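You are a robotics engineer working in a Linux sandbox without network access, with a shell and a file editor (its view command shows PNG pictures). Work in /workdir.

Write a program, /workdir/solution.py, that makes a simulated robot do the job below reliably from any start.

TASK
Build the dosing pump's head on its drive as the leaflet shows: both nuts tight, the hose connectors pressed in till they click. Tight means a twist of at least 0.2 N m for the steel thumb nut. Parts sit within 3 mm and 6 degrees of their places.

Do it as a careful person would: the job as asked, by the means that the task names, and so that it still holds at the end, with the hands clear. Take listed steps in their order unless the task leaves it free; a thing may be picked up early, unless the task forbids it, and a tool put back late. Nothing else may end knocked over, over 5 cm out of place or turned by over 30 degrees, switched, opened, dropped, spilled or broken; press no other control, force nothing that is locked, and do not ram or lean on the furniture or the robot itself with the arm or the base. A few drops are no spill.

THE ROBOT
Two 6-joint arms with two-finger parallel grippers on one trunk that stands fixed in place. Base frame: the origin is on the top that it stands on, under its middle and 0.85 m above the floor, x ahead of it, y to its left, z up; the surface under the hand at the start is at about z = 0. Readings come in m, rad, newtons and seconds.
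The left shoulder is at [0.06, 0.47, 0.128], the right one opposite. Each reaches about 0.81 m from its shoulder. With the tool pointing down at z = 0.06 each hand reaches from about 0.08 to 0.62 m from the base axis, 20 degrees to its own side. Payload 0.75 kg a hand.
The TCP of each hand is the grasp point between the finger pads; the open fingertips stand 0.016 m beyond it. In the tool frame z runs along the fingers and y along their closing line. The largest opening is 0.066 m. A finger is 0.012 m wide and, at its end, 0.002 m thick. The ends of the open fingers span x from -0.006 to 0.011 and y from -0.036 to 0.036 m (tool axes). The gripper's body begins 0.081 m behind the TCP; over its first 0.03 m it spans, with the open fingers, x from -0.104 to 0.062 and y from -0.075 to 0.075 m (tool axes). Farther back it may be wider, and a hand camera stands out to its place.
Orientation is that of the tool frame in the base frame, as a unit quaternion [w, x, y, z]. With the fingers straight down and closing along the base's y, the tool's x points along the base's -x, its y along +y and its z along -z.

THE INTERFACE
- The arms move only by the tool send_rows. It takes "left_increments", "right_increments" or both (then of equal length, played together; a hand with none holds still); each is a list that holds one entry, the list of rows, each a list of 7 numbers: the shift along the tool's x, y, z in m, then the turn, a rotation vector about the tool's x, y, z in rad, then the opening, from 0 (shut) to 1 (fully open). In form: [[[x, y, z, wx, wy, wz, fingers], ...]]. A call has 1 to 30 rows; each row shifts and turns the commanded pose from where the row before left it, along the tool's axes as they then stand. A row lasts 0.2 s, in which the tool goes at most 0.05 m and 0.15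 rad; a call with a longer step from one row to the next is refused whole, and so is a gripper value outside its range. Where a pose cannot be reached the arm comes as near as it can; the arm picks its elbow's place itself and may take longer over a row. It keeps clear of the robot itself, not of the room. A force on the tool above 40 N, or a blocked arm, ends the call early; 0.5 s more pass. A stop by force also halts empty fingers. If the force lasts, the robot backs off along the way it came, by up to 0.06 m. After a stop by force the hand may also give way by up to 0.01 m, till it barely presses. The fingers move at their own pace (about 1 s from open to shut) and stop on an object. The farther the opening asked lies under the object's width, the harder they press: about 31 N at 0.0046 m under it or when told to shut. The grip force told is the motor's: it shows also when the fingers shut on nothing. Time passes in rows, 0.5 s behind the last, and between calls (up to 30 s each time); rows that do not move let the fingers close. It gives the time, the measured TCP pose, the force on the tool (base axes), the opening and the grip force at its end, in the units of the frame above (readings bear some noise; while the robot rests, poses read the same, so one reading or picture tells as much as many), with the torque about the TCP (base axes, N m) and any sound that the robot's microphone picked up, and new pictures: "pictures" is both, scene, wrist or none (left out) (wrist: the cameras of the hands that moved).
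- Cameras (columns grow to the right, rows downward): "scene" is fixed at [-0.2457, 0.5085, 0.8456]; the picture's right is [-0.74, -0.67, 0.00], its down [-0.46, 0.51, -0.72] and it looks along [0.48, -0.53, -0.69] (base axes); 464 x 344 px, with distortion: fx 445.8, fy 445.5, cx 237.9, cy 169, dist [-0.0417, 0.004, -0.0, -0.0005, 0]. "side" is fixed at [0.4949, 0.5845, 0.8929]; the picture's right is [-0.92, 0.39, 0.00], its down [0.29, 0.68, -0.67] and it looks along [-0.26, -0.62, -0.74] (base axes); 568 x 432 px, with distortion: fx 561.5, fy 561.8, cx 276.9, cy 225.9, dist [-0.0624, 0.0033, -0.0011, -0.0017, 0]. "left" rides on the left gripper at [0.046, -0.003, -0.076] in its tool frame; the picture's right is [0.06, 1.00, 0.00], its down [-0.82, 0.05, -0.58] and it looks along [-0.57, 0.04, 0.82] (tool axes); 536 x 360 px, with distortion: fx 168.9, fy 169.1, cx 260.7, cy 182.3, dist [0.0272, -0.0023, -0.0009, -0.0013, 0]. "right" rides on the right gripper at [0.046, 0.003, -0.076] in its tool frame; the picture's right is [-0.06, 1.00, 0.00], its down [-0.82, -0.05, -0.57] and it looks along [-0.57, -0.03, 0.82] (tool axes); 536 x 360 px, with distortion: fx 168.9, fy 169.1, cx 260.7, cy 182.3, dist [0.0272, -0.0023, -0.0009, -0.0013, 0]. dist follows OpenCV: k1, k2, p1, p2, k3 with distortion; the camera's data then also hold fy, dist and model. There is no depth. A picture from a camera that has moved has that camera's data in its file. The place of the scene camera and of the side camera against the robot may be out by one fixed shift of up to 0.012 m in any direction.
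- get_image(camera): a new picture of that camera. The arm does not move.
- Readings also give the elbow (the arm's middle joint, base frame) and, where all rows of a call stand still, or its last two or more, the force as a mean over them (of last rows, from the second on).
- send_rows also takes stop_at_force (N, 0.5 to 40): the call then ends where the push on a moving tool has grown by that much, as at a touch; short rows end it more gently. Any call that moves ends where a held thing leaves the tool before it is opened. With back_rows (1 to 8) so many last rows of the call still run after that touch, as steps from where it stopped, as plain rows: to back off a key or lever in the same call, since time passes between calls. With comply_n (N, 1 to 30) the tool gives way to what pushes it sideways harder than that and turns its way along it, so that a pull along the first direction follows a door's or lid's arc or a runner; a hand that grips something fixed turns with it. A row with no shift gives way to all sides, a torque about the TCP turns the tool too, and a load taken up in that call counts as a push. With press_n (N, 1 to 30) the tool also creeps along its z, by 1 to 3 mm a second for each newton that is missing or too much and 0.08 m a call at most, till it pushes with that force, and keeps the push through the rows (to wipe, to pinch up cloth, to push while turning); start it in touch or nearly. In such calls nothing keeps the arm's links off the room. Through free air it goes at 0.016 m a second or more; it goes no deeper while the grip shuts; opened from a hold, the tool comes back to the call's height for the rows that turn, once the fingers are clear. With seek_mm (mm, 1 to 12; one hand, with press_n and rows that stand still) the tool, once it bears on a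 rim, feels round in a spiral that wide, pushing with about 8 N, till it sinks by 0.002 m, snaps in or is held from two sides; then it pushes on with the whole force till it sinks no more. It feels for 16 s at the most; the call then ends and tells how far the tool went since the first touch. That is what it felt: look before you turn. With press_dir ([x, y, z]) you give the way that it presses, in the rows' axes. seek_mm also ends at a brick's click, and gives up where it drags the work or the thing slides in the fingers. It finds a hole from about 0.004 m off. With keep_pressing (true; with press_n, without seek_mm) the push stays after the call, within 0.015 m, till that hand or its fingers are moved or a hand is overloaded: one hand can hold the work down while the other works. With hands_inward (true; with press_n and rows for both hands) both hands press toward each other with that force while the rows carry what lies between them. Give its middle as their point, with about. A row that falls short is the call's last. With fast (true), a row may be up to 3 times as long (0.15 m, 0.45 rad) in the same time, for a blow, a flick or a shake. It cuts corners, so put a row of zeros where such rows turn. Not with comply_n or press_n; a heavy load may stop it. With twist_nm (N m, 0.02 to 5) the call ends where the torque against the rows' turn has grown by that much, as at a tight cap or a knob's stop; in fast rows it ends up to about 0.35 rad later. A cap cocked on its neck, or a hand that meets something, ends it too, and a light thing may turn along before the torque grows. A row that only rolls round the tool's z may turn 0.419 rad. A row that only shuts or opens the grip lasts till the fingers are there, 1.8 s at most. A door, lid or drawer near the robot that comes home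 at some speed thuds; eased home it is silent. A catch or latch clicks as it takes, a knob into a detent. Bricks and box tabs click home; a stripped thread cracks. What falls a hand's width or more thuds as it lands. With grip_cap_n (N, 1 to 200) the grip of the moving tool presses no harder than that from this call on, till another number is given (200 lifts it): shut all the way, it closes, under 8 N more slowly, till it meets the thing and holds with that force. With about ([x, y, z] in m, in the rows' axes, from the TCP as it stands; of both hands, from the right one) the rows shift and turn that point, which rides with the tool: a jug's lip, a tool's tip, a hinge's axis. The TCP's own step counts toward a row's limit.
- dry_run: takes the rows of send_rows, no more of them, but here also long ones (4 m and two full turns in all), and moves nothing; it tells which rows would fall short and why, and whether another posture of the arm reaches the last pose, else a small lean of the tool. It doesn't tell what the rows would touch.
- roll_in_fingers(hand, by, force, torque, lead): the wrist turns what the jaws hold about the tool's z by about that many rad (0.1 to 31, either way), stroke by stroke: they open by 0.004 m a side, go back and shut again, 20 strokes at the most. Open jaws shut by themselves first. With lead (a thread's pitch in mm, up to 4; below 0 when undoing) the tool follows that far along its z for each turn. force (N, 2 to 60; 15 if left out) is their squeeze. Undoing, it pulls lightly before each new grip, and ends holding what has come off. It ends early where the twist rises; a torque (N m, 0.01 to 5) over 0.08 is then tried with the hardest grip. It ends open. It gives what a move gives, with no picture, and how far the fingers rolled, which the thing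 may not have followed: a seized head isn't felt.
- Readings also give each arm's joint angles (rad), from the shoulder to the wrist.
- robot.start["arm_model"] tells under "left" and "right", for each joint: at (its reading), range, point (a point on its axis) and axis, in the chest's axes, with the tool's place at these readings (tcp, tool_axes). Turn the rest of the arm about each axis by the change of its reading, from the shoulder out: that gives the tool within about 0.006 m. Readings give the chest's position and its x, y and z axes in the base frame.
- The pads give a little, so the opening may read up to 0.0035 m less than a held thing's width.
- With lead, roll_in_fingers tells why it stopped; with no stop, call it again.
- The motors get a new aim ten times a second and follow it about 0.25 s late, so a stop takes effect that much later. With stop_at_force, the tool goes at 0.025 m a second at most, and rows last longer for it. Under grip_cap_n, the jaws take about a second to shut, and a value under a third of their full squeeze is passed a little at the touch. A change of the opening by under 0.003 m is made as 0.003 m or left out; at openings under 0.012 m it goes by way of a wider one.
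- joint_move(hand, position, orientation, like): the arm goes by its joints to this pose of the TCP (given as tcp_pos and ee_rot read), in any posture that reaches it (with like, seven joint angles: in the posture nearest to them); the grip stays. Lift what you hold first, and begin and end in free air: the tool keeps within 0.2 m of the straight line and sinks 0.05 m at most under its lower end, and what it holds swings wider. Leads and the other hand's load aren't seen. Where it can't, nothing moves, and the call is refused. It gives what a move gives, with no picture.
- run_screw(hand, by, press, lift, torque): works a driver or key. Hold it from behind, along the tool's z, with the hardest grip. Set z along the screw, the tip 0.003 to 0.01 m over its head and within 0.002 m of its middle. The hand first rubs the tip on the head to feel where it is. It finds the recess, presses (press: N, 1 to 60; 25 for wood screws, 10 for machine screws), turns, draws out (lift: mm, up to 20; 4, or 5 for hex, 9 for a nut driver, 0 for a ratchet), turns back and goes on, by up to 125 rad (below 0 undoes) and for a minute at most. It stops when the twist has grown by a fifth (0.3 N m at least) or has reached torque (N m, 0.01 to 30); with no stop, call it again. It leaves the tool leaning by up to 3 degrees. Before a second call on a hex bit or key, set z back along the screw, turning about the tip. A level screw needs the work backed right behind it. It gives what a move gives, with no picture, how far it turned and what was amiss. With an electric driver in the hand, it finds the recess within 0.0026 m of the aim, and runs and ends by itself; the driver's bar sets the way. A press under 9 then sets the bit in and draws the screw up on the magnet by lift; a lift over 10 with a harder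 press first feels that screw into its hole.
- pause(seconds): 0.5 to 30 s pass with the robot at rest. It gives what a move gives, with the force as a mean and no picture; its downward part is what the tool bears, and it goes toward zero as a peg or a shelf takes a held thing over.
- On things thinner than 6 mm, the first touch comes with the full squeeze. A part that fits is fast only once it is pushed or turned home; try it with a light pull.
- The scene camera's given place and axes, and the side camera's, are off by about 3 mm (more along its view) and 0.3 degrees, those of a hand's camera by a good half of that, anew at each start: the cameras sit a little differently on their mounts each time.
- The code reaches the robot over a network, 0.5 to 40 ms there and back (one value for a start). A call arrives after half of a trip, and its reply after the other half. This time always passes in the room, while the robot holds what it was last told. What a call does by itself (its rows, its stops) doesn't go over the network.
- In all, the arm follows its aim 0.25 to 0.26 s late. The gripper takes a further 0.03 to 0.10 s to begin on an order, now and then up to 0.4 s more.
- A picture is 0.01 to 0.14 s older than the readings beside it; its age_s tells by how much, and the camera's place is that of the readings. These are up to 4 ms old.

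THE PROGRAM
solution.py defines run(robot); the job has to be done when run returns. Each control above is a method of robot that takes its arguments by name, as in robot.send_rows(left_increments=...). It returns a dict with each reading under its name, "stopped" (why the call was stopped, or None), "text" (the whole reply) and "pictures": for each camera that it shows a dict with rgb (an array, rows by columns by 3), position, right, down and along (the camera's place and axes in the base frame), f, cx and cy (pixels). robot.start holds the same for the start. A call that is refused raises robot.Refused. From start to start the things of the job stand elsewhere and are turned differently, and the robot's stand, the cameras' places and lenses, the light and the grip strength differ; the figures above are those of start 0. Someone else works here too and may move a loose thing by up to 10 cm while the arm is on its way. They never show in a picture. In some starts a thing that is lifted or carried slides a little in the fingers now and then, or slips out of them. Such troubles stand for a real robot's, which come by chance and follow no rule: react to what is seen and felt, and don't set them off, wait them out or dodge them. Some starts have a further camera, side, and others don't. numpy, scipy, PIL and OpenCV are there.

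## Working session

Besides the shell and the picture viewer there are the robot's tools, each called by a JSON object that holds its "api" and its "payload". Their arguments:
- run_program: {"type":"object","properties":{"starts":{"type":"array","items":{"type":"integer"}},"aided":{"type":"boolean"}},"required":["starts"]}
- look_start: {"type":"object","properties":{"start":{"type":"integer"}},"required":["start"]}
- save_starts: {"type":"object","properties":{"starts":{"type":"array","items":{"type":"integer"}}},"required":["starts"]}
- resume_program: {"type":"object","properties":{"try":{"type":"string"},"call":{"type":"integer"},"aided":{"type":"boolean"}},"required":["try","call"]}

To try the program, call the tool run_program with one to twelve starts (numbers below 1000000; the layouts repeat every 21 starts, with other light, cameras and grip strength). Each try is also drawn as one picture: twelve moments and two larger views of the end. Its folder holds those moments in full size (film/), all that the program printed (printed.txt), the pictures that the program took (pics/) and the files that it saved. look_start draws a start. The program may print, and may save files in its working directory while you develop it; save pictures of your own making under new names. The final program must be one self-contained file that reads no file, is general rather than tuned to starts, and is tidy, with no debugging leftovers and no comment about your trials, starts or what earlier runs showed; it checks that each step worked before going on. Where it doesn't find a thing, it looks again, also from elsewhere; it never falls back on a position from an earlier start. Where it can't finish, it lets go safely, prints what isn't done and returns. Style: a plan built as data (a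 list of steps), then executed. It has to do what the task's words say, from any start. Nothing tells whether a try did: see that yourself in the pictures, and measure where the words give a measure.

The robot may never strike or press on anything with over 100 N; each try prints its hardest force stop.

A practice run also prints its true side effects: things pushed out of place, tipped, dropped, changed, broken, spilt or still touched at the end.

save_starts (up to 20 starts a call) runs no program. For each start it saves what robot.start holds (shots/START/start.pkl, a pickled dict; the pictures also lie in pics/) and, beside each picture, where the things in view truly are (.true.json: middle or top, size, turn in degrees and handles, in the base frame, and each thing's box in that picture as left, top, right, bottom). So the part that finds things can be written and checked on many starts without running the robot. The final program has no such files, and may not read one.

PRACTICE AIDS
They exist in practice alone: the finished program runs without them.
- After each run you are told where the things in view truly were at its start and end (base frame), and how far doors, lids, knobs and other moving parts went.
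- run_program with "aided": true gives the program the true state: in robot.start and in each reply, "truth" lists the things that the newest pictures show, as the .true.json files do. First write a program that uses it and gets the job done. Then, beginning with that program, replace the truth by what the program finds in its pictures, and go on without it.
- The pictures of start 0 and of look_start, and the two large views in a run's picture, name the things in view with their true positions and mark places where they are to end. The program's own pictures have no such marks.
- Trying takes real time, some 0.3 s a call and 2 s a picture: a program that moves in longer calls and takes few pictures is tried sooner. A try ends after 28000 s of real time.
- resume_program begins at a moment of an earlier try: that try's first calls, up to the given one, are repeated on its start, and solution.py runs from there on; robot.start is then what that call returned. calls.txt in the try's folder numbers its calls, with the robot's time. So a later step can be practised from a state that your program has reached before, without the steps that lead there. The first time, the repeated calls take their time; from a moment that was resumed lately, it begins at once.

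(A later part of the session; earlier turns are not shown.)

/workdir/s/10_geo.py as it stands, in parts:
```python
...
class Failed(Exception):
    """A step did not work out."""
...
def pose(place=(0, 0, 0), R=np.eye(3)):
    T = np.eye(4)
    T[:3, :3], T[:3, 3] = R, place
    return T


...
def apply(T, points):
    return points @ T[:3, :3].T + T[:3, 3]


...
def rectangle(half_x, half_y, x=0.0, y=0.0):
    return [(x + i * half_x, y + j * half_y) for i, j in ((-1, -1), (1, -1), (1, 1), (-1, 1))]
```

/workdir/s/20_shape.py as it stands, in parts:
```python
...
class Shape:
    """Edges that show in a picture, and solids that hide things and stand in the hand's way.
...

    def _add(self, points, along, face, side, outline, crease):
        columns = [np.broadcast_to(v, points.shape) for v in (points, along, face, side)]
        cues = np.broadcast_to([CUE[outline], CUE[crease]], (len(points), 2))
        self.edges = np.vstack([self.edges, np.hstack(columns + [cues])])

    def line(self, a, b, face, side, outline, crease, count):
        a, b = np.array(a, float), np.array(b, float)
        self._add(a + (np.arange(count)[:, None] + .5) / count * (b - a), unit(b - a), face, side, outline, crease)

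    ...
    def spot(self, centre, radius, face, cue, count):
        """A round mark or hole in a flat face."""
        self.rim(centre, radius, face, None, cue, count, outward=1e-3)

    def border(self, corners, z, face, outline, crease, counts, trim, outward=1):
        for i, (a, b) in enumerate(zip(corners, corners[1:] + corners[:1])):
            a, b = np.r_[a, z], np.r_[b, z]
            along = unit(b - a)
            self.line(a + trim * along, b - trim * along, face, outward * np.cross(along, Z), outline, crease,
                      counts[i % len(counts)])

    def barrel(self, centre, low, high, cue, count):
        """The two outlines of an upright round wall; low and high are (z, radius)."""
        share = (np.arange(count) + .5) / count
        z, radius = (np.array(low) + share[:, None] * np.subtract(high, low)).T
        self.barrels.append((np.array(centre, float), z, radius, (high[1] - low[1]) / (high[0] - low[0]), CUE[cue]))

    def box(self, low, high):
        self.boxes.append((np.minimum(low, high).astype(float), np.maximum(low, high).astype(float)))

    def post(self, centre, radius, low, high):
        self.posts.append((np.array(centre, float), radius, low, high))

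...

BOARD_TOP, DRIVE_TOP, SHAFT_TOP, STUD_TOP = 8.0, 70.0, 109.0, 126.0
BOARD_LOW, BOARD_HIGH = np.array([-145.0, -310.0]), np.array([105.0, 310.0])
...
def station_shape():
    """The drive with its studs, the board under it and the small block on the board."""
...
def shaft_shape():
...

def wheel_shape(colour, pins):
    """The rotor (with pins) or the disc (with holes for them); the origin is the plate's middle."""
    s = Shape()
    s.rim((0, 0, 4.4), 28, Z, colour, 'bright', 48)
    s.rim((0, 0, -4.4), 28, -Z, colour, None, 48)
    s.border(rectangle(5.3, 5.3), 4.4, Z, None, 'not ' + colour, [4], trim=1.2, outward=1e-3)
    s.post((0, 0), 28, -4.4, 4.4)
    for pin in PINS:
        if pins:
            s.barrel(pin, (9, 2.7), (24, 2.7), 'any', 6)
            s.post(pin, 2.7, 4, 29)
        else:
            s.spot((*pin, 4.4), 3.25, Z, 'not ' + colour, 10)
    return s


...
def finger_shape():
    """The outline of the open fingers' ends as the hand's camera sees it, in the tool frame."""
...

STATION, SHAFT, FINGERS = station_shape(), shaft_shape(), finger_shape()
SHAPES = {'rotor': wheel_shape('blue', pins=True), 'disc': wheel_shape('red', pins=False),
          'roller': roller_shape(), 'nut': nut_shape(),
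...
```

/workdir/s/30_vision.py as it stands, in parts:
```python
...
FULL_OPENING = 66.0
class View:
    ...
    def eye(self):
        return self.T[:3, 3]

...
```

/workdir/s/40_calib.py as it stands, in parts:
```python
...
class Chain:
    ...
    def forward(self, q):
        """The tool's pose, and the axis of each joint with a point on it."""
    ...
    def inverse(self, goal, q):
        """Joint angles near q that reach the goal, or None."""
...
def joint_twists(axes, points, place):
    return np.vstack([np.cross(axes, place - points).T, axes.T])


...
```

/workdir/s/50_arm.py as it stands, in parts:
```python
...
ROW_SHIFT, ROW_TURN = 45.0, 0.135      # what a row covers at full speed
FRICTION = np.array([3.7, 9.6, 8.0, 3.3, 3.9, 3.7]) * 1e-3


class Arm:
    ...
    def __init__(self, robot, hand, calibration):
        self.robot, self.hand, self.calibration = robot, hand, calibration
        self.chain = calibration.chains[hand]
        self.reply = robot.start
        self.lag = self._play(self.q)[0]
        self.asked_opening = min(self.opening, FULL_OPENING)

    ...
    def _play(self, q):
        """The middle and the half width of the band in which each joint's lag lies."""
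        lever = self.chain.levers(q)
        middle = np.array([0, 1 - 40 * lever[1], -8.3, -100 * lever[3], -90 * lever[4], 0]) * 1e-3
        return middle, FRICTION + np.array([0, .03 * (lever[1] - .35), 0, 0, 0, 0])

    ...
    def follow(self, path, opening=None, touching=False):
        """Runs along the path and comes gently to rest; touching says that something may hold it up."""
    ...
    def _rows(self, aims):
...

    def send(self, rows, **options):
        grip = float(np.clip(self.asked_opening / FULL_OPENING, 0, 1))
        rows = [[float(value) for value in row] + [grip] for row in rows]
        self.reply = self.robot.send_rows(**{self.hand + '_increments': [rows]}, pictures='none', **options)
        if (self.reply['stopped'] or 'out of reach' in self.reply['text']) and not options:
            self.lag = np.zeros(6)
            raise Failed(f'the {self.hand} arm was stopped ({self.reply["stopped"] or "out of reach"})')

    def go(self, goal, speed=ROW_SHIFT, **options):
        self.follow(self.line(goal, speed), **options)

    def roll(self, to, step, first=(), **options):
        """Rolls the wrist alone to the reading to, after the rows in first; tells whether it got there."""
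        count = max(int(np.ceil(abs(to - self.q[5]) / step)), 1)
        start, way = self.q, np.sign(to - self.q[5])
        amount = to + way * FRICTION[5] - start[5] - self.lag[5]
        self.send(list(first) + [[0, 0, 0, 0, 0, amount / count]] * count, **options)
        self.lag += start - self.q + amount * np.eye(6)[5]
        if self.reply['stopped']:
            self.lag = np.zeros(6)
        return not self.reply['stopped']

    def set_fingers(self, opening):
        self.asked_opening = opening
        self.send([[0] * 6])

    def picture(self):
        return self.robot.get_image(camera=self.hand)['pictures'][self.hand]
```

View /workdir/v/a.png

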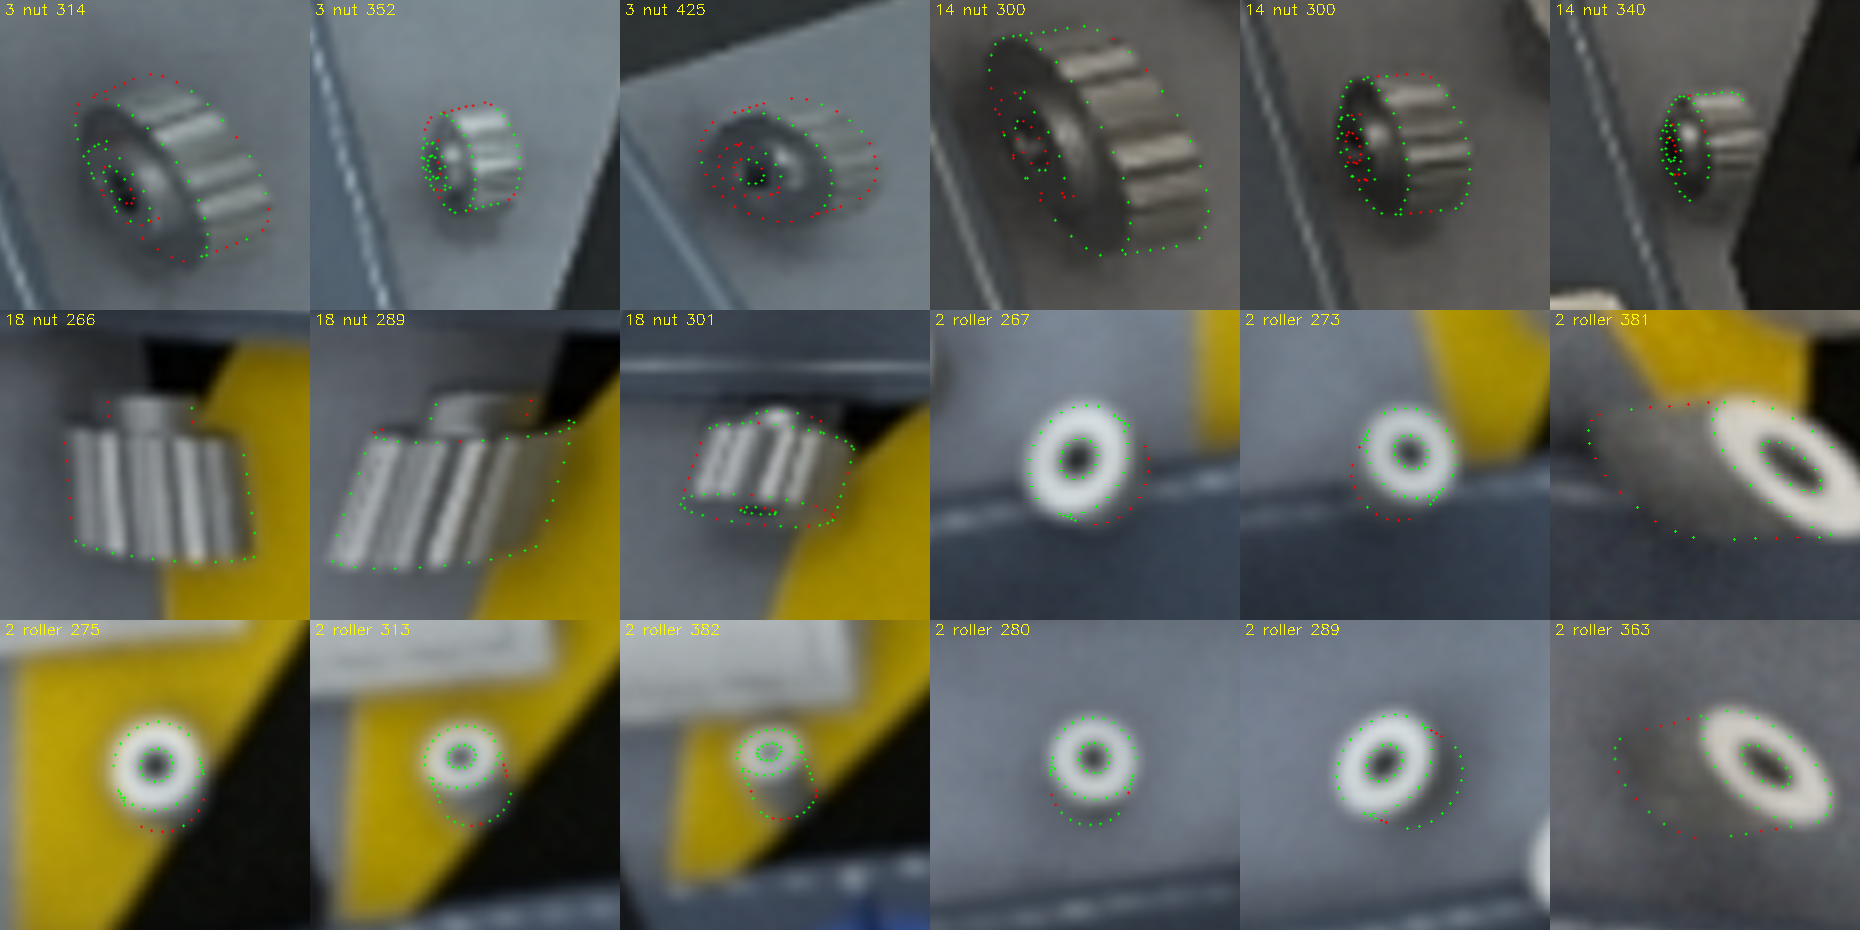

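```bash
cd /workdir && python - <<'E'
s=open('s/20_shape.py').read()
i=s.index("BOARD_TOP, DRIVE_TOP"); j=s.index("def wheel_shape")
s=s[:i]+'''class Group:
    """Shapes that keep their places to each other; a body is a shape with its pose."""

    def __init__(self, bodies):
        self.bodies = bodies

    def contour(self, eye):
        pieces = []
        for shape, T in self.bodies:
            points, along, out, cues = shape.contour(apply(inverse(T), eye))
            pieces.append((apply(T, points), along @ T[:3, :3].T, out @ T[:3, :3].T, cues))
        return [np.concatenate(column) for column in zip(*pieces)]

    def hides(self, points, eye, margin):
        return np.any([shape.hides(apply(inverse(T), points), apply(inverse(T), eye), margin)
                       for shape, T in self.bodies], axis=0)


BOARD_TOP, BLOCK_TOP, DRIVE_TOP, SHAFT_TOP, STUD_TOP = 8.0, 20.0, 70.0, 109.0, 126.0
BOARD_LOW, BOARD_HIGH = np.array([-145.0, -310.0]), np.array([105.0, 310.0])
DRIVE_LOW, DRIVE_HIGH = np.array([-74.5, -74.3]), np.array([64.0, 74.3])
BLOCK_HOLES = [(-95.0, -235.4), (-95.0, -279.4)]
STUDS = [(0.0, -49.0), (0.0, 49.0)]
PORTS = [(-52.0, -46.0), (-52.0, 46.0)]
PINS = [(20.5, 0.0), (0.0, 20.5), (-20.5, 0.0), (0.0, -20.5)]


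def board_shape():
    """The kit's board with its white line."""
    s = Shape()
    s.border(rectangle(120, 305, x=-20), BOARD_TOP, Z, None, 'stripe', [24, 60], trim=6, outward=1e-3)
    s.box((*BOARD_LOW, -10), (*BOARD_HIGH, BOARD_TOP))
    return s


def block_shape():
    """The small block on the board in whose holes a connector can stand."""
    s = Shape()
    s.border(rectangle(12.3, 34.2, x=-95, y=-257.4), BLOCK_TOP, Z, 'bright', 'bright', [5, 12], trim=4)
    for hole in BLOCK_HOLES:
        s.spot((*hole, BLOCK_TOP), 3.7, Z, 'dark', 14)
    s.box((-107.3, -291.6, 0), (-82.7, -223.2, BLOCK_TOP - .3))
    return s


def drive_shape():
    s = Shape()
    s.border(rectangle(69.2, 74.3, x=-5.3), 69.2, Z, 'bright', None, [20], trim=8)
    for stud in STUDS:
        s.barrel(stud, (74, 2.7), (110, 2.7), 'dark', 8)
        s.post(stud, 2.8, DRIVE_TOP, STUD_TOP)
    s.box((*DRIVE_LOW, 0), (*DRIVE_HIGH, 69))
    s.box((-82, -60, 15), (-74, 60, 60))
    s.post((0, 0), 6.5, DRIVE_TOP, SHAFT_TOP)
    return s


'''+s[j:]
s=s.replace("STATION, SHAFT, FINGERS = station_shape(), shaft_shape(), finger_shape()\n","BOARD, BLOCK, DRIVE, FINGERS = board_shape(), block_shape(), drive_shape(), finger_shape()\nSTATION = Group([(shape, np.eye(4)) for shape in (BOARD, BLOCK, DRIVE)])\n")
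s=s.replace("    def _add(self, points","    def _add(self, points")
open('s/20_shape.py','w').write(s)

s=open('s/50_arm.py').read()
s=s.replace("FRICTION = np.array([3.7, 9.6, 8.0, 3.3, 3.9, 3.7]) * 1e-3\n","FRICTION = np.array([3.7, 9.6, 8.0, 3.3, 3.9, 3.7]) * 1e-3      # lag at which a joint begins to turn\nSTIFFNESS = np.array([45, 265, 230, 40, 60, 7]) * 1e3           # N mm per rad of lag\n")
i=s.index("    def send(self"); 
s=s[:i]+'''    def send(self, rows, **options):
        grip = float(np.clip(self.asked_opening / FULL_OPENING, 0, 1))
        rows = [[float(value) for value in row] + [grip] for row in rows]
        self.reply = self.robot.send_rows(**{self.hand + '_increments': [rows]}, pictures='none', **options)
        if self.reply['stopped'] or 'out of reach' in self.reply['text']:
            self.lag = np.zeros(6)
            if not (options and 'torque' in str(self.reply['stopped'])):
                raise Failed(f'the {self.hand} arm was stopped ({self.reply["stopped"] or "out of reach"})')

    def go(self, goal, speed=ROW_SHIFT, **options):
        self.follow(self.line(goal, speed), **options)

    def press(self, goal, force):
        """Aims the joints so that the fingertips, if they are held up at the goal, push straight down."""
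        q = self.line(goal)[-1]
        T, axes, points = self.chain.forward(q)
        torques = -force * joint_twists(axes, points, T[:3, 3] + 15 * T[:3, 2])[2]
        aims = np.linspace(self.q + self.lag, q + self._play(q)[0] + torques / STIFFNESS, 4 if force > 3 else 2)
        self.send(self._rows([self.chain.forward(aim)[0] for aim in aims]) + [[0] * 6] * 2 * (force > 3))
        self.lag = aims[-1] - self.q

    @property
    def spin(self):
        """How far the wrist is rolled about the tool's z."""
        return self.handedness * self.q[5]

    def roll(self, by, step, **options):
        """Rolls the wrist alone about the tool's z, in 28 rows at most, and tells how far it went."""
        start = self.q
        amount = by + np.sign(by) * FRICTION[5] - self.handedness * self.lag[5]
        count = max(int(np.ceil(abs(amount) / step)), 1)
        self.send([[0, 0, 0, 0, 0, amount / count]] * min(count, 28) + [[0] * 6] * 2, **options)
        if not self.reply['stopped']:
            self.lag += start - self.q
            self.lag[5] += self.handedness * amount * min(28 / count, 1)
        return self.handedness * (self.q[5] - start[5])

    def set_fingers(self, opening):
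        self.asked_opening = opening
        self.send([[0] * 6])

    def picture(self):
        return self.robot.get_image(camera=self.hand)['pictures'][self.hand]
'''
s=s.replace("        self.reply = robot.start\n","        self.handedness = np.sign(self.chain.axes[5] @ self.chain.home[:3, 2])\n        self.reply = robot.start\n")
open('s/50_arm.py','w').write(s)
E
grep -h "stopped in\|stopped" runs/017_start4/printed.txt | head -3 | cut -c1-330; grep -n "stroke\|tighten\|step\|rest" runs/017_start4/printed.txt | sed -e 's/lag.*//' | cut -c1-300 | tail -14
```

```text
[33 320] stroke 38.6 stopped in row 27 (right hand): the torque grew by the amount asked; the commanded pose is now the measured one q6 -0.37 T [0.18, 0.0, -0.18] F [-2.0, -0.9, -0.4] grip 24.8 32.6 tool [ -0.63 -49.76 136.31] lag [0. 0. 0. 0. 0. 0.]
[36 323] tighten 0.25 stopped in row 5 (right hand): the torque grew by the amount asked; the commanded pose is now the measured one q6 -0.36 T [0.13, 0.02, -0.12] F [-1.7, -2.1, 0.2] grip 24.8 33.2 tool [ -0.56 -49.67 136.89] lag [0. 0. 0. 0. 0. 0.]
4:[13 271] stroke 19.0  q6 2.84 T [-0.08, 0.14, 0.06] F [1.8, 2.8, -1.6] grip 24.1 33.1 tool [ -0.56 -49.5  137.84] 
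5:[17 280] stroke 24.7  q6 2.85 T [0.22, 0.11, 0.0] F [-6.5, -7.1, 0.6] grip 24.1 33.5 tool [ -0.24 -48.47 137.65] 
6:[21 290] stroke 30.4  q6 2.85 T [-0.08, 0.28, 0.01] F [2.6, 1.9, -0.5] grip 24.5 32.9 tool [ -1.07 -49.08 136.96] 
8:[26 302] stroke 33.3  q6 0.04 T [0.3, 0.08, 0.04] F [-9.4, -11.9, -0.1] grip 24.5 32.9 tool [ -1.18 -50.94 137.66] 
10:[28 308] stroke 36.1  q6 2.85 T [-0.07, 0.37, 0.0] F [-0.1, -0.1, 1.0] grip 24.5 33.2 tool [  0.   -48.11 136.76] 
12:[33 320] stroke 38.6 stopped in row 27 (right hand): the torque grew by the amount asked; the commanded pose is now the measured one q6 -0.37 T [0.18, 0.0, -0.18] F [-2.0, -0.9, -0.4] grip 24.8 32.6 tool [ -0.63 -49.76 136.31] 
15:[35 322] rest  q6 -0.38 T [0.17, -0.04, -0.1] F [-1.9, -0.8, 0.0] grip 24.8 32.8 tool [ -0.65 -49.77 136.31] 
16:[36 323] tighten 0.25 stopped in row 5 (right hand): the torque grew by the amount asked; the commanded pose is now the measured one q6 -0.36 T [0.13, 0.02, -0.12] F [-1.7, -2.1, 0.2] grip 24.8 33.2 tool [ -0.56 -49.67 136.89] 
18:[38 333] tighten 0.4  q6 0.16 T [0.13, -0.07, 0.45] F [-0.1, -2.3, 0.2] grip 24.1 32.8 tool [ -0.88 -49.43 136.86] 
20:[40 334] step  q6 0.18 T [0.18, -0.03, 0.42] F [0.2, -0.5, -0.3] grip 24.5 33.0 tool [ -1.19 -49.19 136.83] 
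21:[41 335] step  q6 0.2 T [-0.03, 0.09, 0.46] F [0.6, -1.2, 1.3] grip 24.5 32.9 tool [ -1.18 -49.2  136.83] 
22:[42 336] step  q6 0.21 T [0.01, -0.1, 0.39] F [-0.5, -1.4, -0.3] grip 24.5 32.8 tool [ -1.18 -49.2  136.83] 
23:[43 337] step  q6 0.24 T [-0.07, 0.03, 0.44] F [1.4, -0.6, 1.7] grip 24.5 32.7 tool [ -1.43 -49.51 136.83] 
24:[44 338] step  q6 0.25 T [0.08, -0.12, 0.42] F [0.8, -1.7, -0.7] grip 24.5 33.0 tool [ -1.43 -49.51 136.83] 
```

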